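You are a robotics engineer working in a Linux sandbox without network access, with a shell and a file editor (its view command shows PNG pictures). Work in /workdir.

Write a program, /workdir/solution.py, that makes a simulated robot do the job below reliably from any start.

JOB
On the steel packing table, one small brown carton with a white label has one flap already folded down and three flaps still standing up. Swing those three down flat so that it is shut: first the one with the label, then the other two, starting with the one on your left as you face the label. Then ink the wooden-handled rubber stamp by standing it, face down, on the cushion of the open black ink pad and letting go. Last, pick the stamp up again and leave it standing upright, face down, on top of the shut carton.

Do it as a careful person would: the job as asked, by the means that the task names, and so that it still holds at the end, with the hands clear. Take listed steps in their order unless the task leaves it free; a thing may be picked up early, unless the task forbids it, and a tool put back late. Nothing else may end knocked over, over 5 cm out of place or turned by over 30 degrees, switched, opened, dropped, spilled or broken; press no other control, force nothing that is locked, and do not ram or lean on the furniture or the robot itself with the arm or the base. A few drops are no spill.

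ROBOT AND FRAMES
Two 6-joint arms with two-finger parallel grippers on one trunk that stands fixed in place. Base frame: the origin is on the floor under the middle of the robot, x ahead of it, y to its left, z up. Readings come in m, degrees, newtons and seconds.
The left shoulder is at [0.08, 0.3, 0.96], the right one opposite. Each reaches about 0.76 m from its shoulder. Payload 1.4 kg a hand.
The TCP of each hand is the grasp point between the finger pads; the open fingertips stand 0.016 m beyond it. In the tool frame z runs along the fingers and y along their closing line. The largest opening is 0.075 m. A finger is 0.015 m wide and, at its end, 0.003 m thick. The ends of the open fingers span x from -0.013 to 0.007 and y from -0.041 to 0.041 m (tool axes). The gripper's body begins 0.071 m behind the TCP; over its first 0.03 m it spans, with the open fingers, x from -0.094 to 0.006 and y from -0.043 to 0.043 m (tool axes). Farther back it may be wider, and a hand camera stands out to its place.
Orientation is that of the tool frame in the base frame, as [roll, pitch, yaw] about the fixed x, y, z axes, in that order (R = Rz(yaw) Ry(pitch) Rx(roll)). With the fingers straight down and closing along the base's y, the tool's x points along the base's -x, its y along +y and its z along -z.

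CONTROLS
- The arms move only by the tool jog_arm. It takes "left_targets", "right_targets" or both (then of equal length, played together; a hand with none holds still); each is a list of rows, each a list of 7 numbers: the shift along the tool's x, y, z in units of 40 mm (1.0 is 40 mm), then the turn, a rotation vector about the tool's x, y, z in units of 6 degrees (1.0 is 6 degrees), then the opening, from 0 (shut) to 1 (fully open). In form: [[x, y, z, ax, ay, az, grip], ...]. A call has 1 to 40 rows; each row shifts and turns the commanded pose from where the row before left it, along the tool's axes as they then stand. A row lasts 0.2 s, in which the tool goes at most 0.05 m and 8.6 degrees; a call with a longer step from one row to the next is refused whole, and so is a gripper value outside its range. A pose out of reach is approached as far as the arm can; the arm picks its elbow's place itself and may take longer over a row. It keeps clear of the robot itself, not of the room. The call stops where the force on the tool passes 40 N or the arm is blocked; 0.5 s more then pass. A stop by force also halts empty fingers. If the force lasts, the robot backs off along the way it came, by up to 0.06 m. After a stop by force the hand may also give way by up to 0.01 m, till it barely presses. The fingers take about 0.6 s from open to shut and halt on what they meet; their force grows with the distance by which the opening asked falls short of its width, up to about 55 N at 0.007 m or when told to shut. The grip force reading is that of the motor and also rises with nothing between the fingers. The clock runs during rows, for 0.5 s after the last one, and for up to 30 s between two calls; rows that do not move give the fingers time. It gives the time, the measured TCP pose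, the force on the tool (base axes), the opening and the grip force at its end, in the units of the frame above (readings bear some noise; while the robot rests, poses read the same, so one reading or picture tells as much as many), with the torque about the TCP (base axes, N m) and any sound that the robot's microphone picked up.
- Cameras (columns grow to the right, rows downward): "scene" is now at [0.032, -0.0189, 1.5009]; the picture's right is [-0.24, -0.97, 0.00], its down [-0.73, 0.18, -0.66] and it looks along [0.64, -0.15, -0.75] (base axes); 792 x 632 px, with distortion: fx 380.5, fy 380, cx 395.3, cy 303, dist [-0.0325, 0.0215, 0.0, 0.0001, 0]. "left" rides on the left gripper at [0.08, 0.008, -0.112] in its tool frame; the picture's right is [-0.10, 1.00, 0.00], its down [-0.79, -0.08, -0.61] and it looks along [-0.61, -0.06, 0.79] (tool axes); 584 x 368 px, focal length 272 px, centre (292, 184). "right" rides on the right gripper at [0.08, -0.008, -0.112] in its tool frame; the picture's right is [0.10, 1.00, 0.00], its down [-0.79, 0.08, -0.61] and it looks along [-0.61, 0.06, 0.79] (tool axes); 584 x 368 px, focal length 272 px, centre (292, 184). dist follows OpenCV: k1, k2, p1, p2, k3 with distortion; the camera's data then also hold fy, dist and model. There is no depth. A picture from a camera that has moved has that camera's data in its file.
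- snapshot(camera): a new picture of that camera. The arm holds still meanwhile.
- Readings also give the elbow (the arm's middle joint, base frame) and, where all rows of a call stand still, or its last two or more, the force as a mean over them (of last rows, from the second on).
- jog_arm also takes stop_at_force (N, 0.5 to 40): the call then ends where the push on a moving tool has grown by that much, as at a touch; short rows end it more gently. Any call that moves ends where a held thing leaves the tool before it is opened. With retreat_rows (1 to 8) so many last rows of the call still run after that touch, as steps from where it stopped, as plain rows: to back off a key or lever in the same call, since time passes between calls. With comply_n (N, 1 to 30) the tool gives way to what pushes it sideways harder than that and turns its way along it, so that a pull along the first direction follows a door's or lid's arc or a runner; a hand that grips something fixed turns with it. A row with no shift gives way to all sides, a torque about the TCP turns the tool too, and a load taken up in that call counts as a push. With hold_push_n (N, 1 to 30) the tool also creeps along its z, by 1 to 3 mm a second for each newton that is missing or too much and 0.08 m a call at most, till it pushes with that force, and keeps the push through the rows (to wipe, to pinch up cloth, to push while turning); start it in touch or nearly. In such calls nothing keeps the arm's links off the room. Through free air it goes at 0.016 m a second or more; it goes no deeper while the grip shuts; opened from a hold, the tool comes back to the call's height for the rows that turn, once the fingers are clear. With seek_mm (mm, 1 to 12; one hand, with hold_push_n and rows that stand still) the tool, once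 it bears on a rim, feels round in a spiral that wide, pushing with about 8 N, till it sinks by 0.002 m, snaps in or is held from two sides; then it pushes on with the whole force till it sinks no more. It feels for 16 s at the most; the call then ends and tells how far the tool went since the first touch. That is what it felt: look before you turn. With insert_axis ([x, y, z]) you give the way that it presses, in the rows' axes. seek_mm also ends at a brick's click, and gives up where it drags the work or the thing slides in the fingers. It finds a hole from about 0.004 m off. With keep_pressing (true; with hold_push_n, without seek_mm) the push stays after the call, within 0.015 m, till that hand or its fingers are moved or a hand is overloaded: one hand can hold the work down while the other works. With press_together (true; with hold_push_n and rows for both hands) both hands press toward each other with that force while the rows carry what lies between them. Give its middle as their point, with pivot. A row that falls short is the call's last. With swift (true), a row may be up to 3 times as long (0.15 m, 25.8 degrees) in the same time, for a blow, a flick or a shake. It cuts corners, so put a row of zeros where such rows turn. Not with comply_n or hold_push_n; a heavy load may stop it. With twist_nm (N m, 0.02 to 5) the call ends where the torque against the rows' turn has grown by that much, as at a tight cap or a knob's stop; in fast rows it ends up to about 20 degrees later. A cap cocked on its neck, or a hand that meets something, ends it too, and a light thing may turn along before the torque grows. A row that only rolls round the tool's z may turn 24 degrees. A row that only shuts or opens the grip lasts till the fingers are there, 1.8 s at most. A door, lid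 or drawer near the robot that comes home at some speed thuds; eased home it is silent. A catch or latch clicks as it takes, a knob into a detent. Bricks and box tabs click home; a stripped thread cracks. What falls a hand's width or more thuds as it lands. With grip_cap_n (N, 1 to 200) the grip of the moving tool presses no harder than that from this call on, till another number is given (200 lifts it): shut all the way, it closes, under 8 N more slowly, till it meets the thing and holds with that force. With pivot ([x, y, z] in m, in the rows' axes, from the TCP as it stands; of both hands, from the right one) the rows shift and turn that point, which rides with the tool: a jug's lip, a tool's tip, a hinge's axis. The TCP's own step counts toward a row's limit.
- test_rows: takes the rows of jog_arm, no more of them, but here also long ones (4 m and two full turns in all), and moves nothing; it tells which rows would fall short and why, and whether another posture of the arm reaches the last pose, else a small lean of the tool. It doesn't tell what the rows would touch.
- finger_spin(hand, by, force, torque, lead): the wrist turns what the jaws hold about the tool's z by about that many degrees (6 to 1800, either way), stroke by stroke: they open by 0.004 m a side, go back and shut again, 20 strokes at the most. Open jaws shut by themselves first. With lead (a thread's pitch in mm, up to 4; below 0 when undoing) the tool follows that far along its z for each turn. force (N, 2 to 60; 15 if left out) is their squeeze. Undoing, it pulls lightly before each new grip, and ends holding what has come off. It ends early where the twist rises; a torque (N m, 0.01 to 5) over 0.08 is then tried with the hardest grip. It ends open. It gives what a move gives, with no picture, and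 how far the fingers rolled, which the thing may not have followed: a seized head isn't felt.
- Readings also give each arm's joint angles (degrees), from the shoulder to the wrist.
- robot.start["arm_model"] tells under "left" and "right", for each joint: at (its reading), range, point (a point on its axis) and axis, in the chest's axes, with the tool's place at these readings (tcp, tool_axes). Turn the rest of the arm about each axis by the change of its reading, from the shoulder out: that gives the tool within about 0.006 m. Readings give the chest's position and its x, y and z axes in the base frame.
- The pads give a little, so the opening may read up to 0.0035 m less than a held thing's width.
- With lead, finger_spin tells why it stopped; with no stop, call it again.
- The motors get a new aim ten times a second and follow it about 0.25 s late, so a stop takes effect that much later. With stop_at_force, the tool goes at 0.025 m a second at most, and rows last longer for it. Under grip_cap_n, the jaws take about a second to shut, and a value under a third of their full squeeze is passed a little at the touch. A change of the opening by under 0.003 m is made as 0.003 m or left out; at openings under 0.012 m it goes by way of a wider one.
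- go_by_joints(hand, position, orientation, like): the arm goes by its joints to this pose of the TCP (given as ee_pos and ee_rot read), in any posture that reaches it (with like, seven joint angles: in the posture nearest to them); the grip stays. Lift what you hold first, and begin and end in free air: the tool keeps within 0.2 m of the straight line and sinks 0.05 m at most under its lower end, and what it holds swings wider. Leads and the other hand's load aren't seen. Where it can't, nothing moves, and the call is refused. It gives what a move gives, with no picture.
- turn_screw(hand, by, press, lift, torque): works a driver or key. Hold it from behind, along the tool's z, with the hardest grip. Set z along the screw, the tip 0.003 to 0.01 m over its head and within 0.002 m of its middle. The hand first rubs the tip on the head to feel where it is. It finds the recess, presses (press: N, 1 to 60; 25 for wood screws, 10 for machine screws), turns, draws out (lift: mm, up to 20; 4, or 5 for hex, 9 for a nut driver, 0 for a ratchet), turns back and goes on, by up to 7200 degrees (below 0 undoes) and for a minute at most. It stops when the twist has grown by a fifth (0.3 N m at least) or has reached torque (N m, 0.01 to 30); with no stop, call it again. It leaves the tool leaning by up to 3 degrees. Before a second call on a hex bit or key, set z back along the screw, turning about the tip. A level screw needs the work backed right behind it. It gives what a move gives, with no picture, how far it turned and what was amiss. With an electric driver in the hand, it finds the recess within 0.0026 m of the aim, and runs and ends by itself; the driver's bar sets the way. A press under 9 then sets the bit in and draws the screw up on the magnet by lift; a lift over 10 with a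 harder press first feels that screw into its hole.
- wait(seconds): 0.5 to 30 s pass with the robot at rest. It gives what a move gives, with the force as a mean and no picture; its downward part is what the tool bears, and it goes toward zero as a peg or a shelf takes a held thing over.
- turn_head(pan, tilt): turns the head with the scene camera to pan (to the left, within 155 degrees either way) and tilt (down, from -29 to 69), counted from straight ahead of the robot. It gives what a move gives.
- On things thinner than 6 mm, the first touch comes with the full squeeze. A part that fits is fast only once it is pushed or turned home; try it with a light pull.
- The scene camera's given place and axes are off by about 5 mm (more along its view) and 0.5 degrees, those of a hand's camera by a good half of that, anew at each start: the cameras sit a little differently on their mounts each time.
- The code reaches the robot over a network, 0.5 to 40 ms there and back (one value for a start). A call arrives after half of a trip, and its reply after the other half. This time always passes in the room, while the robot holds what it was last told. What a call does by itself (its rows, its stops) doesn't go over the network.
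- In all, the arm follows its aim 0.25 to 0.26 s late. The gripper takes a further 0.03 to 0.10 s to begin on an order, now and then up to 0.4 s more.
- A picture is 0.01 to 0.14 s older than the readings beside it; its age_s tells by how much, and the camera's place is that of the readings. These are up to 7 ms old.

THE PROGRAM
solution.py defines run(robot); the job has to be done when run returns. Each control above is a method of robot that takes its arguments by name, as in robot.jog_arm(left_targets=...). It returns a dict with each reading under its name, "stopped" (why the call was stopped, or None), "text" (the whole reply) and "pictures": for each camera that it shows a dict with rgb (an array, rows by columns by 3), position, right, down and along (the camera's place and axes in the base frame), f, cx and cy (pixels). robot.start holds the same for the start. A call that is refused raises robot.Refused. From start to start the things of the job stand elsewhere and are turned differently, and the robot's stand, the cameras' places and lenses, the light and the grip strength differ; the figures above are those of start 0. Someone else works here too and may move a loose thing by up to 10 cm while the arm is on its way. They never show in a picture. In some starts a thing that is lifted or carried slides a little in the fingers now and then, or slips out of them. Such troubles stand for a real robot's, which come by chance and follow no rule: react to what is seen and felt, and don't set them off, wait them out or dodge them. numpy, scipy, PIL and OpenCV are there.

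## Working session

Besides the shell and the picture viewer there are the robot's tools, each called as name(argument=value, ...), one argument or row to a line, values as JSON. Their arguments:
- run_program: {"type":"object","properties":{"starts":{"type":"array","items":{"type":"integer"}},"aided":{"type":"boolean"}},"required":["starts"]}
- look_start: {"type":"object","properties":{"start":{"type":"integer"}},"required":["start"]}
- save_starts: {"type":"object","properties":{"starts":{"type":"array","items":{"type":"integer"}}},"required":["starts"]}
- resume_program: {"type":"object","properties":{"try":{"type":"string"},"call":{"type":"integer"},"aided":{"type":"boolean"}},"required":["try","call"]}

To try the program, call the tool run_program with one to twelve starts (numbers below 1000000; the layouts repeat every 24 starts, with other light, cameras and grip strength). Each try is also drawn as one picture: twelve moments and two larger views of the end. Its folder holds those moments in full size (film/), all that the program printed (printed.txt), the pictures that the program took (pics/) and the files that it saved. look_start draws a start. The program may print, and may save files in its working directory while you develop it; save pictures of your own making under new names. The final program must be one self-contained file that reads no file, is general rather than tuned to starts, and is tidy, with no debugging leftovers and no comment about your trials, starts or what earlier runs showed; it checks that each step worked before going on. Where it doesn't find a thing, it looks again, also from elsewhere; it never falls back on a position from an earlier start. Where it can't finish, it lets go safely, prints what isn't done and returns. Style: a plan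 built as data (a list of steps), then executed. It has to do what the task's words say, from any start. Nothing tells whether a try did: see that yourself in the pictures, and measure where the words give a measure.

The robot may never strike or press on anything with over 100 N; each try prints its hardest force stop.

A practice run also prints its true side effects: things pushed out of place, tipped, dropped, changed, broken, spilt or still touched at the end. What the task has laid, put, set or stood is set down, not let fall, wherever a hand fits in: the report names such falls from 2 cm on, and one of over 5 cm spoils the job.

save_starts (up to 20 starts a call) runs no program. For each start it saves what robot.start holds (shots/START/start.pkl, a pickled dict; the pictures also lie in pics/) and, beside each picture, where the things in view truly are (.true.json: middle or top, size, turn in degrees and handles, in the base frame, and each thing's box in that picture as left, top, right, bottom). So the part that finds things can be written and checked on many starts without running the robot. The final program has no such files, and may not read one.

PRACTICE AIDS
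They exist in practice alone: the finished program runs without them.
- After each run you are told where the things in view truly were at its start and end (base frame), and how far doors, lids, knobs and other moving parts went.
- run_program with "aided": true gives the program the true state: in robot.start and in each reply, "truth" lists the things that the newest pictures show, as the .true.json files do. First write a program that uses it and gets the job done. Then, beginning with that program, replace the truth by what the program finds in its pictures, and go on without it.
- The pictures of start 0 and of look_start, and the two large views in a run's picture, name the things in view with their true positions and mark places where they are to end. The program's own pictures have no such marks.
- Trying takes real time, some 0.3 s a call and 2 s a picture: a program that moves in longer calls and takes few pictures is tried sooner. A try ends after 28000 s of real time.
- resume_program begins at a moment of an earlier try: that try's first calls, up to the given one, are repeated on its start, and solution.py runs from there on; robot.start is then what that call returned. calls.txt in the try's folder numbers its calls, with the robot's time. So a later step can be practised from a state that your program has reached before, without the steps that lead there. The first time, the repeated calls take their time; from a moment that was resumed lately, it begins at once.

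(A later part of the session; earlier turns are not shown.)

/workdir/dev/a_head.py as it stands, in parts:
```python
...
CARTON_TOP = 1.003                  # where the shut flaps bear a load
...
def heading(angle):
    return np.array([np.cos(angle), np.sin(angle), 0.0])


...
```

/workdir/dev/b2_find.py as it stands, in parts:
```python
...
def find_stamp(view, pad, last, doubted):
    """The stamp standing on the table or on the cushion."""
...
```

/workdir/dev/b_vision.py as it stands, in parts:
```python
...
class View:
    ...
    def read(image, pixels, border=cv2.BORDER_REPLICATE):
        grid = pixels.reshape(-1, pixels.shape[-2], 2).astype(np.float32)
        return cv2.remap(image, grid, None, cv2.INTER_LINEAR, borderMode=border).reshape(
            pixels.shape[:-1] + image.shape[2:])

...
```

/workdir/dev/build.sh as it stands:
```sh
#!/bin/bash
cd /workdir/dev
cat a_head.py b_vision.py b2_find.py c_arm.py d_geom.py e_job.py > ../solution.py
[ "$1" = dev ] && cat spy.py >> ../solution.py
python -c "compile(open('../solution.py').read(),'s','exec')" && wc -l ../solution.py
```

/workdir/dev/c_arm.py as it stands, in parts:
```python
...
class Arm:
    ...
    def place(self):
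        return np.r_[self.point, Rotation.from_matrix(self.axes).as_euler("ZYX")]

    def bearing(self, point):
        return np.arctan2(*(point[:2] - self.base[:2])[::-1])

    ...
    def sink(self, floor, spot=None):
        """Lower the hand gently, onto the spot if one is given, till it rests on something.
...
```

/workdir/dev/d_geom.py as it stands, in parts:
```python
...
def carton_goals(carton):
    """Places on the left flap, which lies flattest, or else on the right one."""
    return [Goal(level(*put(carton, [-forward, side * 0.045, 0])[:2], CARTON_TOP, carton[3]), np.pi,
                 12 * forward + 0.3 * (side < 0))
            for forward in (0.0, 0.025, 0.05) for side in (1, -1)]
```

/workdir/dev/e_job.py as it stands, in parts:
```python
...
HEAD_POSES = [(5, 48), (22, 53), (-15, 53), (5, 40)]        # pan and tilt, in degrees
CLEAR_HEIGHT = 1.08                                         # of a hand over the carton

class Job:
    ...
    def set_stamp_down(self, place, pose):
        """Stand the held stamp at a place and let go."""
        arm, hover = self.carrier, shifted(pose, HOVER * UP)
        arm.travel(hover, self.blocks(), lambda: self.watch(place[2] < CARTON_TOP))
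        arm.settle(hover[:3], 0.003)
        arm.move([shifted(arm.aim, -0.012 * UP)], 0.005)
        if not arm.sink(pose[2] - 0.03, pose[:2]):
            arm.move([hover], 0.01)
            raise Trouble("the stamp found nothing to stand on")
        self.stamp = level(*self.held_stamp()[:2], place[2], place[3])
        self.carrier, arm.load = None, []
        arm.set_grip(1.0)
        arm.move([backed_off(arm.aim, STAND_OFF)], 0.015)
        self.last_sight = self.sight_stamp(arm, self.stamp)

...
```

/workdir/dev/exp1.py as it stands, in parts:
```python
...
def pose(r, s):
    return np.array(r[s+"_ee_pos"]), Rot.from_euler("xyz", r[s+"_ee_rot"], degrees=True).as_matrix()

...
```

run_program(
  starts=[8,14,15,16,17,18,20,21],
  aided=true,
)

```text
start 8: the program ran to its end; ended at 244 s after 149 calls; force stops 0; side effects: none; picture: runs/009_start8/film.png
truly, at the start (base frame, m): printed parcel carton front flap middle [0.518, 0.02, 1.048], turned to -1.7 degrees (shut 90.0, open -10.0); printed parcel carton left flap middle [0.612, 0.112, 1.049], turned to -0.0 degrees (shut 90.0, open -10.0); printed parcel carton right flap middle [0.62, -0.065, 1.049], turned to -1.0 degrees (shut 90.0, open -10.0); rubber stamp middle [0.533, 0.32, 0.839], turned 53.0 degrees; ink pad top [0.755, 0.303, 0.814], turned -110.0 degrees; printed parcel carton middle [0.616, 0.024, 0.901], turned -88.0 degrees; snack catalogue middle [0.504, 0.488, 0.802], turned -85.0 degrees; snack catalogue middle [0.504, 0.491, 0.807], turned -87.0 degrees; snack catalogue middle [0.504, 0.494, 0.811], turned -88.0 degrees; ink pad middle [0.789, 0.291, 0.808], turned -110.0 degrees; printed parcel carton back flap middle [0.663, 0.026, 0.999], turned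 to 90.0 degrees (shut 90.0, open -10.0); long parcel carton left flap middle [0.582, -0.664, 1.049], turned to 1.4 degrees (shut 90.0, open -10.0)
truly, at the end (base frame, m): printed parcel carton front flap middle [0.569, 0.022, 0.997], turned to 91.9 degrees (shut 90.0, open -10.0); printed parcel carton left flap middle [0.614, 0.065, 1.002], turned to 90.2 degrees (shut 90.0, open -10.0); printed parcel carton right flap middle [0.618, -0.017, 1.003], turned to 88.2 degrees (shut 90.0, open -10.0); rubber stamp middle [0.615, 0.067, 1.042], turned 47.0 degrees; ink pad top [0.755, 0.303, 0.814], turned -110.0 degrees; printed parcel carton middle [0.616, 0.024, 0.901], turned -88.0 degrees; long parcel carton front flap middle [0.479, -0.76, 1.047], turned to -10.0 degrees (shut 90.0, open -10.0); snack catalogue middle [0.504, 0.494, 0.811], turned -88.0 degrees; snack catalogue middle [0.504, 0.491, 0.807], turned -87.0 degrees; snack catalogue middle [0.504, 0.488, 0.802], turned -85.0 degrees; long parcel carton left flap middle [0.582, -0.664, 1.049], turned to 1.4 degrees (shut 90.0, open -10.0); chocolate bar middle [0.53, 0.74, 0.807], turned 0.0 degrees
truly, parts that move: printed parcel carton front flap turns from 90 (shut) to -10 (open) degrees: -1.7 at the start, -1.7 to 91.9 on the way, 91.9 at the end; printed parcel carton left flap turns from 90 (shut) to -10 (open) degrees: -0 at the start, -0 to 90.2 on the way, 90.2 at the end; printed parcel carton right flap turns from 90 (shut) to -10 (open) degrees: -1 at the start, -1 to 88.2 on the way, 88.2 at the end; printed parcel carton back flap turns from 90 (shut) to -10 (open) degrees: 90 at the start, 90 to 90.2 on the way, 90.2 at the end; long parcel carton left flap turns from 90 (shut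) to -10 (open) degrees: 1.4 at the start, 1.4 to 1.4 on the way, 1.4 at the end; long parcel carton front flap turns from 90 (shut) to -10 (open) degrees: -10 at the start, -10 to -10 on the way, -10 at the end; rice cracker case front flap turns from 90 (shut) to -10 (open) degrees: 97.2 at the start, 97.2 to 97.2 on the way, 97.2 at the end; half packed parcel carton front flap turns from 90 (shut) to -10 (open) degrees: -2.2 at the start, -2.2 to -2.2 on the way, -2.2 at the end
The carton is shut and the inked stamp stands on it.

start 14: the program ran to its end; ended at 245 s after 148 calls; force stops 0; side effects: none; picture: runs/009_start14/film.png
truly, at the start (base frame, m): printed parcel carton front flap middle [0.418, -0.205, 1.048], turned to -1.7 degrees (shut 90.0, open -10.0); printed parcel carton left flap middle [0.512, -0.113, 1.049], turned to -0.0 degrees (shut 90.0, open -10.0); printed parcel carton right flap middle [0.52, -0.29, 1.049], turned to -1.0 degrees (shut 90.0, open -10.0); rubber stamp middle [0.389, -0.056, 0.839], turned -140.0 degrees; ink pad top [0.564, 0.044, 0.814], turned -90.0 degrees; printed parcel carton middle [0.516, -0.201, 0.901], turned -88.0 degrees; snack catalogue middle [0.404, 0.269, 0.811], turned -88.0 degrees; snack catalogue middle [0.404, 0.266, 0.807], turned -87.0 degrees; snack catalogue middle [0.404, 0.263, 0.802], turned -85.0 degrees; can of sweet red beans middle [0.558, -0.199, 0.861], turned -90.0 degrees; long parcel carton left flap middle [0.482, -0.614, 1.049], turned to 1.4 degrees (shut 90.0, open -10.0); printed parcel carton back flap middle [0.563, -0.199, 0.999], turned to 90.0 degrees (shut 90.0, open -10.0); long parcel carton middle [0.489, -0.701, 0.901], turned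 -85.0 degrees; ink pad middle [0.6, 0.044, 0.808], turned -90.0 degrees; long parcel carton front flap middle [0.379, -0.71, 1.047], turned to -10.0 degrees (shut 90.0, open -10.0); long parcel carton back flap middle [0.598, -0.692, 1.048], turned to -7.0 degrees (shut 90.0, open -10.0)
truly, at the end (base frame, m): printed parcel carton front flap middle [0.469, -0.203, 0.998], turned to 91.0 degrees (shut 90.0, open -10.0); printed parcel carton left flap middle [0.514, -0.16, 1.002], turned to 90.2 degrees (shut 90.0, open -10.0); printed parcel carton right flap middle [0.518, -0.242, 1.003], turned to 88.2 degrees (shut 90.0, open -10.0); rubber stamp middle [0.508, -0.164, 1.042], turned -111.0 degrees; ink pad top [0.564, 0.044, 0.814], turned -90.0 degrees; printed parcel carton middle [0.516, -0.201, 0.901], turned -88.0 degrees; long parcel carton front flap middle [0.379, -0.71, 1.047], turned to -10.0 degrees (shut 90.0, open -10.0); long parcel carton left flap middle [0.482, -0.614, 1.049], turned to 1.4 degrees (shut 90.0, open -10.0); long parcel carton middle [0.489, -0.701, 0.901], turned -85.0 degrees; snack catalogue middle [0.404, 0.269, 0.811], turned -88.0 degrees; snack catalogue middle [0.404, 0.266, 0.807], turned -87.0 degrees; snack catalogue middle [0.404, 0.263, 0.802], turned -85.0 degrees; chocolate bar middle [0.43, 0.79, 0.807], turned 0.0 degrees; long parcel carton back flap middle [0.598, -0.692, 1.048], turned to -7.0 degrees (shut 90.0, open -10.0)
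truly, parts that move: printed parcel carton front flap turns from 90 (shut) to -10 (open) degrees: -1.7 at the start, -1.7 to 91 on the way, 91 at the end; printed parcel carton left flap turns from 90 (shut) to -10 (open) degrees: -0 at the start, -0 to 90.2 on the way, 90.2 at the end; printed parcel carton right flap turns from 90 (shut) to -10 (open) degrees: -1 at the start, -1 to 88.2 on the way, 88.2 at the end; long parcel carton left flap turns from 90 (shut) to -10 (open) degrees: 1.4 at the start, 1.4 to 1.4 on the way, 1.4 at the end; printed parcel carton back flap turns from 90 (shut) to -10 (open) degrees: 90 at the start, 90 to 90.2 on the way, 90.2 at the end; long parcel carton front flap turns from 90 (shut) to -10 (open) degrees: -10 at the start, -10 to -10 on the way, -10 at the end; long parcel carton back flap turns from 90 (shut) to -10 (open) degrees: -7 at the start, -7 to -7 on the way, -7 at the end; long parcel carton right flap turns from 90 (shut) to -10 (open) degrees: 0 at the start, 0 to 0 on the way, 0 at the end
The carton is shut and the inked stamp stands on it.

start 15: the program ran to its end; ended at 247 s after 147 calls; force stops 0; side effects: none; picture: runs/009_start15/film.png
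truly, at the start (base frame, m): printed parcel carton front flap middle [0.418, -0.14, 1.048], turned to -1.7 degrees (shut 90.0, open -10.0); printed parcel carton left flap middle [0.512, -0.048, 1.049], turned to -0.0 degrees (shut 90.0, open -10.0); printed parcel carton right flap middle [0.52, -0.225, 1.049], turned to -1.0 degrees (shut 90.0, open -10.0); rubber stamp middle [0.389, 0.107, 0.839], turned -72.0 degrees; ink pad top [0.564, 0.109, 0.814], turned -90.0 degrees; printed parcel carton middle [0.516, -0.136, 0.901], turned -88.0 degrees; snack catalogue middle [0.404, 0.334, 0.811], turned -88.0 degrees; snack catalogue middle [0.404, 0.331, 0.807], turned -87.0 degrees; snack catalogue middle [0.404, 0.328, 0.802], turned -85.0 degrees; can of sweet red beans middle [0.558, -0.134, 0.861], turned -90.0 degrees; printed parcel carton back flap middle [0.563, -0.134, 0.999], turned to 90.0 degrees (shut 90.0, open -10.0); ink pad middle [0.6, 0.109, 0.808], turned -90.0 degrees; long parcel carton left flap middle [0.482, -0.564, 1.049], turned to 1.4 degrees (shut 90.0, open -10.0); long parcel carton middle [0.489, -0.651, 0.901], turned -85.0 degrees; long parcel carton front flap middle [0.379, -0.66, 1.047], turned to -10.0 degrees (shut 90.0, open -10.0); long parcel carton back flap middle [0.598, -0.642, 1.048], turned to -7.0 degrees (shut 90.0, open -10.0)
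truly, at the end (base frame, m): printed parcel carton front flap middle [0.469, -0.138, 0.997], turned to 91.6 degrees (shut 90.0, open -10.0); printed parcel carton left flap middle [0.515, -0.095, 1.002], turned to 90.2 degrees (shut 90.0, open -10.0); printed parcel carton right flap middle [0.518, -0.177, 1.003], turned to 88.2 degrees (shut 90.0, open -10.0); rubber stamp middle [0.448, -0.092, 1.042], turned -112.0 degrees; ink pad top [0.564, 0.109, 0.814], turned -90.0 degrees; printed parcel carton middle [0.516, -0.136, 0.901], turned -88.0 degrees; long parcel carton front flap middle [0.379, -0.66, 1.047], turned to -10.0 degrees (shut 90.0, open -10.0); long parcel carton left flap middle [0.482, -0.564, 1.049], turned to 1.4 degrees (shut 90.0, open -10.0); long parcel carton middle [0.489, -0.651, 0.901], turned -85.0 degrees; snack catalogue middle [0.404, 0.334, 0.811], turned -88.0 degrees; snack catalogue middle [0.404, 0.331, 0.807], turned -87.0 degrees; snack catalogue middle [0.404, 0.328, 0.802], turned -85.0 degrees; long parcel carton right flap middle [0.497, -0.739, 1.049], turned to 0.0 degrees (shut 90.0, open -10.0); long parcel carton back flap middle [0.598, -0.642, 1.048], turned to -7.0 degrees (shut 90.0, open -10.0); chocolate bar middle [0.43, 0.84, 0.807], turned 0.0 degrees
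truly, parts that move: printed parcel carton front flap turns from 90 (shut) to -10 (open) degrees: -1.7 at the start, -1.7 to 91.6 on the way, 91.6 at the end; printed parcel carton left flap turns from 90 (shut) to -10 (open) degrees: -0 at the start, -0 to 90.2 on the way, 90.2 at the end; printed parcel carton right flap turns from 90 (shut) to -10 (open) degrees: -1 at the start, -1 to 88.3 on the way, 88.2 at the end; printed parcel carton back flap turns from 90 (shut) to -10 (open) degrees: 90 at the start, 90 to 90.3 on the way, 90.3 at the end; long parcel carton left flap turns from 90 (shut) to -10 (open) degrees: 1.4 at the start, 1.4 to 1.4 on the way, 1.4 at the end; long parcel carton front flap turns from 90 (shut) to -10 (open) degrees: -10 at the start, -10 to -10 on the way, -10 at the end; long parcel carton back flap turns from 90 (shut) to -10 (open) degrees: -7 at the start, -7 to -7 on the way, -7 at the end; long parcel carton right flap turns from 90 (shut) to -10 (open) degrees: 0 at the start, 0 to 0 on the way, 0 at the end
The carton is shut and the inked stamp stands on it.

start 16: the program ran to its end; ended at 252 s after 159 calls; force stops 0; side effects: none; picture: runs/009_start16/film.png
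truly, at the start (base frame, m): printed parcel carton front flap middle [0.418, -0.151, 1.048], turned to -1.7 degrees (shut 90.0, open -10.0); printed parcel carton left flap middle [0.512, -0.059, 1.049], turned to -0.0 degrees (shut 90.0, open -10.0); printed parcel carton right flap middle [0.52, -0.236, 1.049], turned to -1.0 degrees (shut 90.0, open -10.0); rubber stamp middle [0.365, 0.035, 0.839], turned 65.0 degrees; ink pad top [0.564, 0.098, 0.814], turned -90.0 degrees; printed parcel carton middle [0.516, -0.147, 0.901], turned -88.0 degrees; snack catalogue middle [0.404, 0.323, 0.811], turned -88.0 degrees; snack catalogue middle [0.404, 0.32, 0.807], turned -87.0 degrees; snack catalogue middle [0.404, 0.317, 0.802], turned -85.0 degrees; ink pad middle [0.6, 0.098, 0.808], turned -90.0 degrees; can of sweet red beans middle [0.558, -0.145, 0.861], turned -90.0 degrees; printed parcel carton back flap middle [0.563, -0.145, 0.999], turned to 90.0 degrees (shut 90.0, open -10.0); long parcel carton left flap middle [0.482, -0.564, 1.049], turned to 1.4 degrees (shut 90.0, open -10.0); long parcel carton middle [0.489, -0.651, 0.901], turned -85.0 degrees; long parcel carton front flap middle [0.379, -0.66, 1.047], turned to -10.0 degrees (shut 90.0, open -10.0)
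truly, at the end (base frame, m): printed parcel carton front flap middle [0.469, -0.149, 0.998], turned to 90.9 degrees (shut 90.0, open -10.0); printed parcel carton left flap middle [0.514, -0.106, 1.002], turned to 90.2 degrees (shut 90.0, open -10.0); printed parcel carton right flap middle [0.518, -0.188, 1.004], turned to 88.1 degrees (shut 90.0, open -10.0); rubber stamp middle [0.505, -0.104, 1.042], turned 94.0 degrees; ink pad top [0.564, 0.098, 0.814], turned -90.0 degrees; printed parcel carton middle [0.516, -0.147, 0.901], turned -88.0 degrees; long parcel carton front flap middle [0.379, -0.66, 1.047], turned to -10.0 degrees (shut 90.0, open -10.0); long parcel carton left flap middle [0.482, -0.564, 1.049], turned to 1.4 degrees (shut 90.0, open -10.0); long parcel carton middle [0.489, -0.651, 0.901], turned -85.0 degrees; snack catalogue middle [0.404, 0.323, 0.811], turned -88.0 degrees; long parcel carton right flap middle [0.497, -0.739, 1.049], turned to 0.0 degrees (shut 90.0, open -10.0); snack catalogue middle [0.404, 0.32, 0.807], turned -87.0 degrees; snack catalogue middle [0.404, 0.317, 0.802], turned -85.0 degrees; long parcel carton back flap middle [0.598, -0.642, 1.048], turned to -7.0 degrees (shut 90.0, open -10.0); chocolate bar middle [0.43, 0.84, 0.807], turned 0.0 degrees
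truly, parts that move: printed parcel carton front flap turns from 90 (shut) to -10 (open) degrees: -1.7 at the start, -1.7 to 90.9 on the way, 90.9 at the end; printed parcel carton left flap turns from 90 (shut) to -10 (open) degrees: -0 at the start, -0 to 90.2 on the way, 90.2 at the end; printed parcel carton right flap turns from 90 (shut) to -10 (open) degrees: -1 at the start, -1 to 88.2 on the way, 88.1 at the end; printed parcel carton back flap turns from 90 (shut) to -10 (open) degrees: 90 at the start, 90 to 90.2 on the way, 90.2 at the end; long parcel carton left flap turns from 90 (shut) to -10 (open) degrees: 1.4 at the start, 1.4 to 1.4 on the way, 1.4 at the end; long parcel carton front flap turns from 90 (shut) to -10 (open) degrees: -10 at the start, -10 to -10 on the way, -10 at the end; long parcel carton back flap turns from 90 (shut) to -10 (open) degrees: -7 at the start, -7 to -7 on the way, -7 at the end; long parcel carton right flap turns from 90 (shut) to -10 (open) degrees: 0 at the start, 0 to 0 on the way, 0 at the end
The carton is shut and the inked stamp stands on it.

start 17: the program ran to its end; ended at 236 s after 136 calls; force stops 0; side effects: none; picture: runs/009_start17/film.png
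truly, at the start (base frame, m): printed parcel carton front flap middle [0.468, 0.094, 1.048], turned to -1.7 degrees (shut 90.0, open -10.0); printed parcel carton left flap middle [0.562, 0.186, 1.049], turned to -0.0 degrees (shut 90.0, open -10.0); printed parcel carton right flap middle [0.57, 0.009, 1.049], turned to -1.0 degrees (shut 90.0, open -10.0); rubber stamp middle [0.571, 0.319, 0.839], turned 148.0 degrees; ink pad top [0.695, 0.361, 0.814], turned -84.0 degrees; printed parcel carton middle [0.566, 0.098, 0.901], turned -88.0 degrees; snack catalogue middle [0.454, 0.563, 0.802], turned -85.0 degrees; snack catalogue middle [0.454, 0.566, 0.807], turned -87.0 degrees; snack catalogue middle [0.454, 0.569, 0.811], turned -88.0 degrees; printed parcel carton back flap middle [0.613, 0.1, 0.999], turned to 90.0 degrees (shut 90.0, open -10.0); ink pad middle [0.731, 0.365, 0.808], turned -84.0 degrees
truly, at the end (base frame, m): printed parcel carton front flap middle [0.519, 0.096, 0.996], turned to 93.7 degrees (shut 90.0, open -10.0); printed parcel carton left flap middle [0.565, 0.139, 1.002], turned to 90.2 degrees (shut 90.0, open -10.0); printed parcel carton right flap middle [0.568, 0.057, 1.004], turned to 88.1 degrees (shut 90.0, open -10.0); rubber stamp middle [0.563, 0.149, 1.042], turned 79.0 degrees; ink pad top [0.695, 0.361, 0.814], turned -84.0 degrees; printed parcel carton middle [0.566, 0.098, 0.901], turned -88.0 degrees; long parcel carton front flap middle [0.429, -0.76, 1.047], turned to -10.0 degrees (shut 90.0, open -10.0); snack catalogue middle [0.454, 0.569, 0.811], turned -88.0 degrees; snack catalogue middle [0.454, 0.566, 0.807], turned -87.0 degrees; snack catalogue middle [0.454, 0.563, 0.802], turned -85.0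 degrees; long parcel carton left flap middle [0.532, -0.664, 1.049], turned to 1.4 degrees (shut 90.0, open -10.0); chocolate bar middle [0.48, 0.74, 0.807], turned 0.0 degrees; long parcel carton middle [0.539, -0.751, 0.901], turned -85.0 degrees; long parcel carton right flap middle [0.547, -0.839, 1.049], turned to 0.0 degrees (shut 90.0, open -10.0)
truly, parts that move: printed parcel carton front flap turns from 90 (shut) to -10 (open) degrees: -1.7 at the start, -1.7 to 93.7 on the way, 93.7 at the end; printed parcel carton left flap turns from 90 (shut) to -10 (open) degrees: -0 at the start, -0 to 90.2 on the way, 90.2 at the end; printed parcel carton right flap turns from 90 (shut) to -10 (open) degrees: -1 at the start, -1 to 88.2 on the way, 88.1 at the end; printed parcel carton back flap turns from 90 (shut) to -10 (open) degrees: 90 at the start, 90 to 90.2 on the way, 90.2 at the end; long parcel carton front flap turns from 90 (shut) to -10 (open) degrees: -10 at the start, -10 to -10 on the way, -10 at the end; long parcel carton left flap turns from 90 (shut) to -10 (open) degrees: 1.4 at the start, 1.4 to 1.4 on the way, 1.4 at the end; rice cracker case front flap turns from 90 (shut) to -10 (open) degrees: 97.2 at the start, 97.2 to 97.2 on the way, 97.2 at the end; half packed parcel carton left flap turns from 90 (shut) to -10 (open) degrees: -6.2 at the start, -6.2 to -6.2 on the way, -6.2 at the end
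The carton is shut and the inked stamp stands on it.

start 18: the program ran to its end; ended at 250 s after 150 calls; force stops 0; side effects: none; picture: runs/009_start18/film.png
truly, at the start (base frame, m): printed parcel carton front flap middle [0.518, -0.039, 1.048], turned to -1.7 degrees (shut 90.0, open -10.0); printed parcel carton left flap middle [0.612, 0.053, 1.049], turned to -0.0 degrees (shut 90.0, open -10.0); printed parcel carton right flap middle [0.62, -0.124, 1.049], turned to -1.0 degrees (shut 90.0, open -10.0); rubber stamp middle [0.563, 0.239, 0.839], turned 4.0 degrees; ink pad top [0.705, 0.315, 0.814], turned -35.0 degrees; printed parcel carton middle [0.616, -0.035, 0.901], turned -88.0 degrees; snack catalogue middle [0.504, 0.429, 0.802], turned -85.0 degrees; snack catalogue middle [0.504, 0.432, 0.807], turned -87.0 degrees; snack catalogue middle [0.504, 0.435, 0.811], turned -88.0 degrees; ink pad middle [0.726, 0.345, 0.808], turned -35.0 degrees; long parcel carton left flap middle [0.482, -0.614, 1.049], turned to 1.4 degrees (shut 90.0, open -10.0); printed parcel carton back flap middle [0.663, -0.033, 0.999], turned to 90.0 degrees (shut 90.0, open -10.0); long parcel carton middle [0.489, -0.701, 0.901], turned -85.0 degrees
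truly, at the end (base frame, m): printed parcel carton front flap middle [0.569, -0.037, 0.996], turned to 93.5 degrees (shut 90.0, open -10.0); printed parcel carton left flap middle [0.614, 0.006, 1.002], turned to 90.2 degrees (shut 90.0, open -10.0); printed parcel carton right flap middle [0.618, -0.076, 1.003], turned to 88.2 degrees (shut 90.0, open -10.0); rubber stamp middle [0.563, 0.015, 1.042], turned -61.0 degrees; ink pad top [0.705, 0.315, 0.814], turned -35.0 degrees; printed parcel carton middle [0.616, -0.035, 0.901], turned -88.0 degrees; long parcel carton front flap middle [0.379, -0.71, 1.047], turned to -10.0 degrees (shut 90.0, open -10.0); long parcel carton left flap middle [0.482, -0.614, 1.049], turned to 1.4 degrees (shut 90.0, open -10.0); long parcel carton middle [0.489, -0.701, 0.901], turned -85.0 degrees; snack catalogue middle [0.504, 0.435, 0.811], turned -88.0 degrees; snack catalogue middle [0.504, 0.432, 0.807], turned -87.0 degrees; snack catalogue middle [0.504, 0.429, 0.802], turned -85.0 degrees; chocolate bar middle [0.43, 0.79, 0.807], turned 0.0 degrees; long parcel carton back flap middle [0.598, -0.692, 1.048], turned to -7.0 degrees (shut 90.0, open -10.0)
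truly, parts that move: printed parcel carton front flap turns from 90 (shut) to -10 (open) degrees: -1.7 at the start, -1.7 to 93.5 on the way, 93.5 at the end; printed parcel carton left flap turns from 90 (shut) to -10 (open) degrees: -0 at the start, -0 to 90.2 on the way, 90.2 at the end; printed parcel carton right flap turns from 90 (shut) to -10 (open) degrees: -1 at the start, -1 to 88.2 on the way, 88.2 at the end; long parcel carton left flap turns from 90 (shut) to -10 (open) degrees: 1.4 at the start, 1.4 to 1.4 on the way, 1.4 at the end; printed parcel carton back flap turns from 90 (shut) to -10 (open) degrees: 90 at the start, 90 to 90.3 on the way, 90.3 at the end; long parcel carton back flap turns from 90 (shut) to -10 (open) degrees: -7 at the start, -7 to -7 on the way, -7 at the end; rice cracker case front flap turns from 90 (shut) to -10 (open) degrees: 97.2 at the start, 97.2 to 97.2 on the way, 97.2 at the end; rice cracker case right flap turns from 90 (shut) to -10 (open) degrees: 26.9 at the start, 26.9 to 26.9 on the way, 26.9 at the end
The carton is shut and the inked stamp stands on it.

start 20: the program ran to its end; ended at 269 s after 159 calls; force stops 0; side effects: none; picture: runs/009_start20/film.png
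truly, at the start (base frame, m): printed parcel carton front flap middle [0.518, 0.048, 1.048], turned to -1.7 degrees (shut 90.0, open -10.0); printed parcel carton left flap middle [0.612, 0.14, 1.049], turned to -0.0 degrees (shut 90.0, open -10.0); printed parcel carton right flap middle [0.62, -0.037, 1.049], turned to -1.0 degrees (shut 90.0, open -10.0); rubber stamp middle [0.487, 0.269, 0.839], turned 76.0 degrees; printed parcel carton middle [0.616, 0.052, 0.901], turned -88.0 degrees; snack catalogue middle [0.504, 0.516, 0.802], turned -85.0 degrees; snack catalogue middle [0.504, 0.519, 0.807], turned -87.0 degrees; snack catalogue middle [0.504, 0.522, 0.811], turned -88.0 degrees; ink pad middle [0.699, 0.406, 0.808], turned -138.0 degrees; printed parcel carton back flap middle [0.663, 0.054, 0.999], turned to 90.0 degrees (shut 90.0, open -10.0); long parcel carton left flap middle [0.582, -0.614, 1.049], turned to 1.4 degrees (shut 90.0, open -10.0); long parcel carton middle [0.589, -0.701, 0.901], turned -85.0 degrees; long parcel carton front flap middle [0.479, -0.71, 1.047], turned to -10.0 degrees (shut 90.0, open -10.0)
truly, at the end (base frame, m): printed parcel carton front flap middle [0.569, 0.05, 0.996], turned to 93.8 degrees (shut 90.0, open -10.0); printed parcel carton left flap middle [0.614, 0.093, 1.002], turned to 90.2 degrees (shut 90.0, open -10.0); printed parcel carton right flap middle [0.618, 0.011, 1.003], turned to 88.2 degrees (shut 90.0, open -10.0); rubber stamp middle [0.586, 0.096, 1.042], turned 9.0 degrees; ink pad top [0.675, 0.433, 0.814], turned -138.0 degrees; printed parcel carton middle [0.616, 0.052, 0.901], turned -88.0 degrees; long parcel carton front flap middle [0.479, -0.71, 1.047], turned to -10.0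 degrees (shut 90.0, open -10.0); snack catalogue middle [0.504, 0.522, 0.811], turned -88.0 degrees; snack catalogue middle [0.504, 0.519, 0.807], turned -87.0 degrees; snack catalogue middle [0.504, 0.516, 0.802], turned -85.0 degrees; long parcel carton left flap middle [0.582, -0.614, 1.049], turned to 1.4 degrees (shut 90.0, open -10.0); long parcel carton middle [0.589, -0.701, 0.901], turned -85.0 degrees
truly, parts that move: printed parcel carton front flap turns from 90 (shut) to -10 (open) degrees: -1.7 at the start, -1.7 to 93.8 on the way, 93.8 at the end; printed parcel carton left flap turns from 90 (shut) to -10 (open) degrees: -0 at the start, -0 to 90.2 on the way, 90.2 at the end; printed parcel carton right flap turns from 90 (shut) to -10 (open) degrees: -1 at the start, -1 to 88.2 on the way, 88.2 at the end; printed parcel carton back flap turns from 90 (shut) to -10 (open) degrees: 90 at the start, 90 to 90.2 on the way, 90.2 at the end; long parcel carton left flap turns from 90 (shut) to -10 (open) degrees: 1.4 at the start, 1.4 to 1.4 on the way, 1.4 at the end; long parcel carton front flap turns from 90 (shut) to -10 (open) degrees: -10 at the start, -10 to -10 on the way, -10 at the end; rice cracker case front flap turns from 90 (shut) to -10 (open) degrees: 97.2 at the start, 97.2 to 97.2 on the way, 97.2 at the end; half packed parcel carton left flap turns from 90 (shut) to -10 (open) degrees: -6.2 at the start, -6.2 to -6.2 on the way, -6.2 at the end
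The carton is shut and the inked stamp stands on it.

start 21: the program ran to its end; ended at 238 s after 149 calls; force stops 0; side effects: none; picture: runs/009_start21/film.png
truly, at the start (base frame, m): printed parcel carton front flap middle [0.468, 0.169, 1.048], turned to -1.7 degrees (shut 90.0, open -10.0); printed parcel carton left flap middle [0.562, 0.261, 1.049], turned to -0.0 degrees (shut 90.0, open -10.0); printed parcel carton right flap middle [0.57, 0.084, 1.049], turned to -1.0 degrees (shut 90.0, open -10.0); rubber stamp middle [0.461, 0.446, 0.839], turned 8.0 degrees; ink pad top [0.624, 0.352, 0.814], turned -29.0 degrees; printed parcel carton middle [0.566, 0.173, 0.901], turned -88.0 degrees; ink pad middle [0.642, 0.384, 0.808], turned -29.0 degrees; printed parcel carton back flap middle [0.613, 0.175, 0.999], turned to 90.0 degrees (shut 90.0, open -10.0); long parcel carton middle [0.539, -0.651, 0.901], turned -85.0 degrees; snack catalogue middle [0.454, 0.638, 0.802], turned -85.0 degrees; snack catalogue middle [0.454, 0.641, 0.807], turned -87.0 degrees; snack catalogue middle [0.454, 0.644, 0.811], turned -88.0 degrees
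truly, at the end (base frame, m): printed parcel carton front flap middle [0.519, 0.171, 0.998], turned to 91.2 degrees (shut 90.0, open -10.0); printed parcel carton left flap middle [0.565, 0.214, 1.002], turned to 90.2 degrees (shut 90.0, open -10.0); printed parcel carton right flap middle [0.568, 0.132, 1.003], turned to 88.2 degrees (shut 90.0, open -10.0); rubber stamp middle [0.56, 0.215, 1.042], turned -38.0 degrees; ink pad top [0.624, 0.352, 0.814], turned -29.0 degrees; printed parcel carton middle [0.566, 0.173, 0.901], turned -88.0 degrees; long parcel carton front flap middle [0.429, -0.66, 1.047], turned to -10.0 degrees (shut 90.0, open -10.0); snack catalogue middle [0.454, 0.644, 0.811], turned -88.0 degrees; snack catalogue middle [0.454, 0.641, 0.807], turned -87.0 degrees; snack catalogue middle [0.454, 0.638, 0.802], turned -85.0 degrees; long parcel carton left flap middle [0.532, -0.564, 1.049], turned to 1.4 degrees (shut 90.0, open -10.0); long parcel carton middle [0.539, -0.651, 0.901], turned -85.0 degrees
truly, parts that move: printed parcel carton front flap turns from 90 (shut) to -10 (open) degrees: -1.7 at the start, -1.7 to 91.2 on the way, 91.2 at the end; printed parcel carton left flap turns from 90 (shut) to -10 (open) degrees: -0 at the start, -0 to 90.2 on the way, 90.2 at the end; printed parcel carton right flap turns from 90 (shut) to -10 (open) degrees: -1 at the start, -1 to 88.2 on the way, 88.2 at the end; printed parcel carton back flap turns from 90 (shut) to -10 (open) degrees: 90 at the start, 90 to 90.2 on the way, 90.2 at the end; long parcel carton left flap turns from 90 (shut) to -10 (open) degrees: 1.4 at the start, 1.4 to 1.4 on the way, 1.4 at the end; rice cracker case front flap turns from 90 (shut) to -10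 (open) degrees: 97.2 at the start, 97.2 to 97.2 on the way, 97.2 at the end; half packed parcel carton left flap turns from 90 (shut) to -10 (open) degrees: -6.2 at the start, -6.2 to -6.2 on the way, -6.2 at the end; half packed parcel carton front flap turns from 90 (shut) to -10 (open) degrees: -2.2 at the start, -2.2 to -2.2 on the way, -2.2 at the end
The carton is shut and the inked stamp stands on it.
```

```bash
cd /workdir; cat > dev/brief.sh <<'E'
#!/bin/bash
for d in /workdir/runs/$1; do echo "== $(basename $d)"; grep -E "kept 0.[0-7]|!!!|PRINT [^T]|choose_grasp|set_stamp_down|find_stamp.*margin|fit_stamp|END|sink.*off|Trace" $d/out.txt | sed -E 's/knob-read.*tilt/tilt/; s/open 0.[0-9]* //; s/set_stamp_down \[[^]]*\]/down/; s/ \([0-9]+s\)//; s/true margin -[0-9]+//; s/^ +//' | cut -c1-150 | awk -F'] ' '{k=$2; if (k!=p || $0 ~ /PRINT|END/) print; p=k}' | tr '\n' ';' ; echo; done
E
chmod +x dev/brief.sh; dev/brief.sh '009*'; cd runs; grep -h "fit_about" 009*/out.txt | awk '{print $4}' | sort | uniq -c | tr '\n' ' '; echo; grep -h "slit_shows.*(-0.05" 009*/out.txt | cut -c1-80 | grep -v 88
```

```text
== 009_start14
[62] choose_grasp left skew -20 tilt 40;[97] sink off [2 0] True z 0.867 tilt 2 lag [ 9 -7  9] true margin 10;[100] down tilt 0 aimed [ 2 -8] true margin 10;[102] find_stamp [8 4 0] -1 margin 10 true margin 10;[103] find_stamp [7 4 0] -1 margin 9 true margin 10;[103] choose_grasp right skew 0 tilt 45;[107] kept 0.74 stamp;[143] sink off [-3  0] True z 1.060 tilt 1 lag [5 2 9] ;[146] down tilt 0 aimed [-5 -8] ;[148] fit_stamp m 0.60 moved [-4 -7  0] -3 err [4 1 0] -1 rel.pad [-5 -4];END [91.0, 90.2, 88.2] ([0.508, -0.164, 1.042], 0) calls 148 real 350 s;
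== 009_start15
[67] choose_grasp left skew 5 tilt 40;[95] sink off [ 7 -3] True z 0.871 tilt 1 lag [12 -6  8] true margin 8;[98] down tilt 0 aimed [7 1] true margin 7;[100] find_stamp [-4 12  0] -1 margin 7 true margin 7;[101] choose_grasp left skew 0 tilt 55;[142] sink off [-3  3] True z 1.046 tilt 2 lag [ 2 -3  9] ;[145] down tilt 0 aimed [-16   1] ;[147] fit_stamp m 0.53 moved [-16  -5   0] 0 err [-9 10  0] 1 rel.pad [-71  -2];END [91.6, 90.2, 88.2] ([0.448, -0.092, 1.042], 0) calls 147 real 351 s;
== 009_start16
[67] choose_grasp left skew -5 tilt 40;[102] sink off [ 5 -1] True z 0.870 tilt 1 lag [12 -6  9] true margin 8;[105] down tilt 0 aimed [ 6 -3] true margin 8;[107] find_stamp [ 6 -4  0] -0 margin 10 true margin 8;[108] choose_grasp right skew -20 tilt 55;[154] sink off [-3 -1] True z 1.035 tilt 1 lag [7 4 8] ;[157] down tilt 0 aimed [-9 -2] ;[159] fit_stamp m 0.61 moved [-15   1   0] 4 err [ 4 -2  0] 0 rel.pad [-71   1];END [90.9, 90.2, 88.1] ([0.505, -0.104, 1.042], 0) calls 159 real 349 s;
== 009_start17
[59] choose_grasp left skew 20 tilt 55;[88] sink off [ 3 -1] True z 0.872 tilt 3 lag [9 0 9] true margin 11;[91] down tilt 0 aimed [ 2 -1] true margin 11;[93] find_stamp [1 7 0] -0 margin 13 true margin 11;[94] find_stamp [0 7 0] -0 margin 13 true margin 11;[94] choose_grasp left skew 0 tilt 55;[131] sink off [-1  0] True z 1.060 tilt 2 lag [ 2 -1  8] ;[134] down tilt 0 aimed [-2  6] ;[136] fit_stamp m 0.70 moved [-4  6  0] 1 err [-3  4  0] 0 rel.pad [-5 -4];END [93.7, 90.2, 88.1] ([0.563, 0.149, 1.042], 0) calls 136 real 345 s;
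== 009_start18
[68] choose_grasp left skew 35 tilt 50;[100] sink off [3 0] True z 0.874 tilt 3 lag [11  0  9] true margin 9;[103] down tilt 0 aimed [-1  6] true margin 8;[105] find_stamp [-3  3  0] 4 margin 6 true margin 8;[106] find_stamp [-3  4  0] 5 margin 5 true margin 8;[106] choose_grasp left skew 0 tilt 60;[145] sink off [-4  3] True z 1.063 tilt 2 lag [ 4 -2  9] ;[148] down tilt 0 aimed [0 9] ;[150] fit_stamp m 0.63 moved [-4  3  0] 1 err [-3  5  0] -0 rel.pad [0 1];END [93.5, 90.2, 88.2] ([0.563, 0.015, 1.042], 0) calls 150 real 350 s;
== 009_start20
[73] choose_grasp left skew 45 tilt 50;[108] sink off [6 2] True z 0.870 tilt 1 lag [10  3  9] true margin 8;[111] down tilt 0 aimed [9 6] true margin 8;[114] find_stamp [11 10  0] -0 margin 8 true margin 8;[115] choose_grasp left skew 0 tilt 60;[154] sink off [-2  2] True z 1.065 tilt 2 lag [4 0 9] ;[157] down tilt 0 aimed [-3  0] ;[159] fit_stamp m 0.64 moved [-2 -2  0] -3 err [11  5  0] 0 rel.pad [-1 -4];END [93.8, 90.2, 88.2] ([0.586, 0.096, 1.042], 0) calls 159 real 375 s;
== 009_start21
[62] choose_grasp left skew 0 tilt 40;[95] sink off [ 5 -1] True z 0.867 tilt 1 lag [12  1  9] true margin 3;[98] down tilt 0 aimed [10  9] true margin 2;[100] find_stamp [ 3 11  0] -2 margin 7 true margin 2;[101] choose_grasp left skew -5 tilt 50;[144] sink off [-2  0] True z 1.064 tilt 2 lag [ 4 -2  9] ;[147] down tilt 0 aimed [-4 -3] ;[149] fit_stamp m 0.63 moved [-1 -4  0] -1 err [6 8 0] -2 rel.pad [ 1 -6];END [91.2, 90.2, 88.2] ([0.56, 0.215, 1.042], 0) calls 149 real 336 s;
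== 009_start8
[68] choose_grasp left skew -20 tilt 60;[103] sink off [ 5 -1] True z 0.869 tilt 3 lag [8 1 8] true margin 5;[106] down tilt 0 aimed [12  0] true margin 4;[108] find_stamp [3 9 0] -0 margin 5 true margin 4;[109] choose_grasp left skew 0 tilt 65;[144] sink off [-3  1] True z 1.067 tilt 1 lag [ 2 -1  8] ;[147] down tilt 0 aimed [ 1 -2] ;[149] fit_stamp m 0.68 moved [-5 -3  0] 0 err [1 6 0] -1 rel.pad [-2 -4];END [91.9, 90.2, 88.2] ([0.615, 0.067, 1.042], 0) calls 149 real 343 s;
      1 0.37       1 0.38       1 0.41       1 0.43       1 0.44       2 0.45       3 0.46       3 0.47       1 0.48       4 0.49       1 0.50       2 0.51       3 0.52       3 0.53       3 0.54       1 0.55       3 0.56       2 0.57       3 0.58       5 0.59       1 0.60       2 0.61       1 0.62       9 0.63       4 0.64       2 0.66       2 0.67       3 0.68       3 0.69       1 0.70 
  [30] slit_shows 1.00 (-0.05, -0.015) [90.8, -0.0, -1.0]
  [34] slit_shows 1.00 (-0.05, -0.015) [91.5, -0.0, -1.0]
  [33] slit_shows 1.00 (-0.05, -0.015) [90.8, -0.0, -1.0]
  [27] slit_shows 1.00 (-0.05, -0.015) [93.5, 0.0, -1.0]
  [34] slit_shows 1.00 (-0.05, -0.015) [93.3, -0.0, -1.0]
  [36] slit_shows 1.00 (-0.05, -0.015) [93.7, 0.0, -1.0]
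  [31] slit_shows 1.00 (-0.05, -0.015) [91.0, 0.0, -1.0]
  [35] slit_shows 1.00 (-0.05, -0.015) [91.8, 0.0, -1.0]
```

```bash
cd /workdir/dev; python - <<'E'
def edit(f,*pairs):
    s=open(f).read()
    for old,new in pairs:
        assert old in s, old
        s=s.replace(old,new)
    open(f,'w').write(s)
edit('d_geom.py',('''                 12 * forward + 0.3 * (side < 0))
            for forward in (0.0, 0.025, 0.05) for side in (1, -1)]''','''                 20 * forward + 0.3 * (side < 0))
            for forward in (0.0, 0.015, 0.03, 0.05) for side in (1, -1)]'''))
edit('e_job.py',('''        if not arm.sink(pose[2] - 0.03, pose[:2]):''','''        skid = SKID * heading(arm.bearing(pose)) * (place[2] < CARTON_TOP)
        if not arm.sink(pose[2] - 0.03, (pose[:3] - skid)[:2]):'''),
('''CLEAR_HEIGHT = 1.08 ''','''SKID = 0.005                                                # how far a low hand slides outward as it presses
CLEAR_HEIGHT = 1.08 '''))
E
cat > ed.py <<'E'
def edit(f,*pairs):
    s=open(f).read()
    for old,new in pairs:
        if isinstance(old,tuple): old=s[s.index(old[0]):s.index(old[1],s.index(old[0])) if old[1] else None]
        assert old in s, old
        s=s.replace(old,new)
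    open(f,'w').write(s)
E
./build.sh
```

```text
1162 ../solution.py
```

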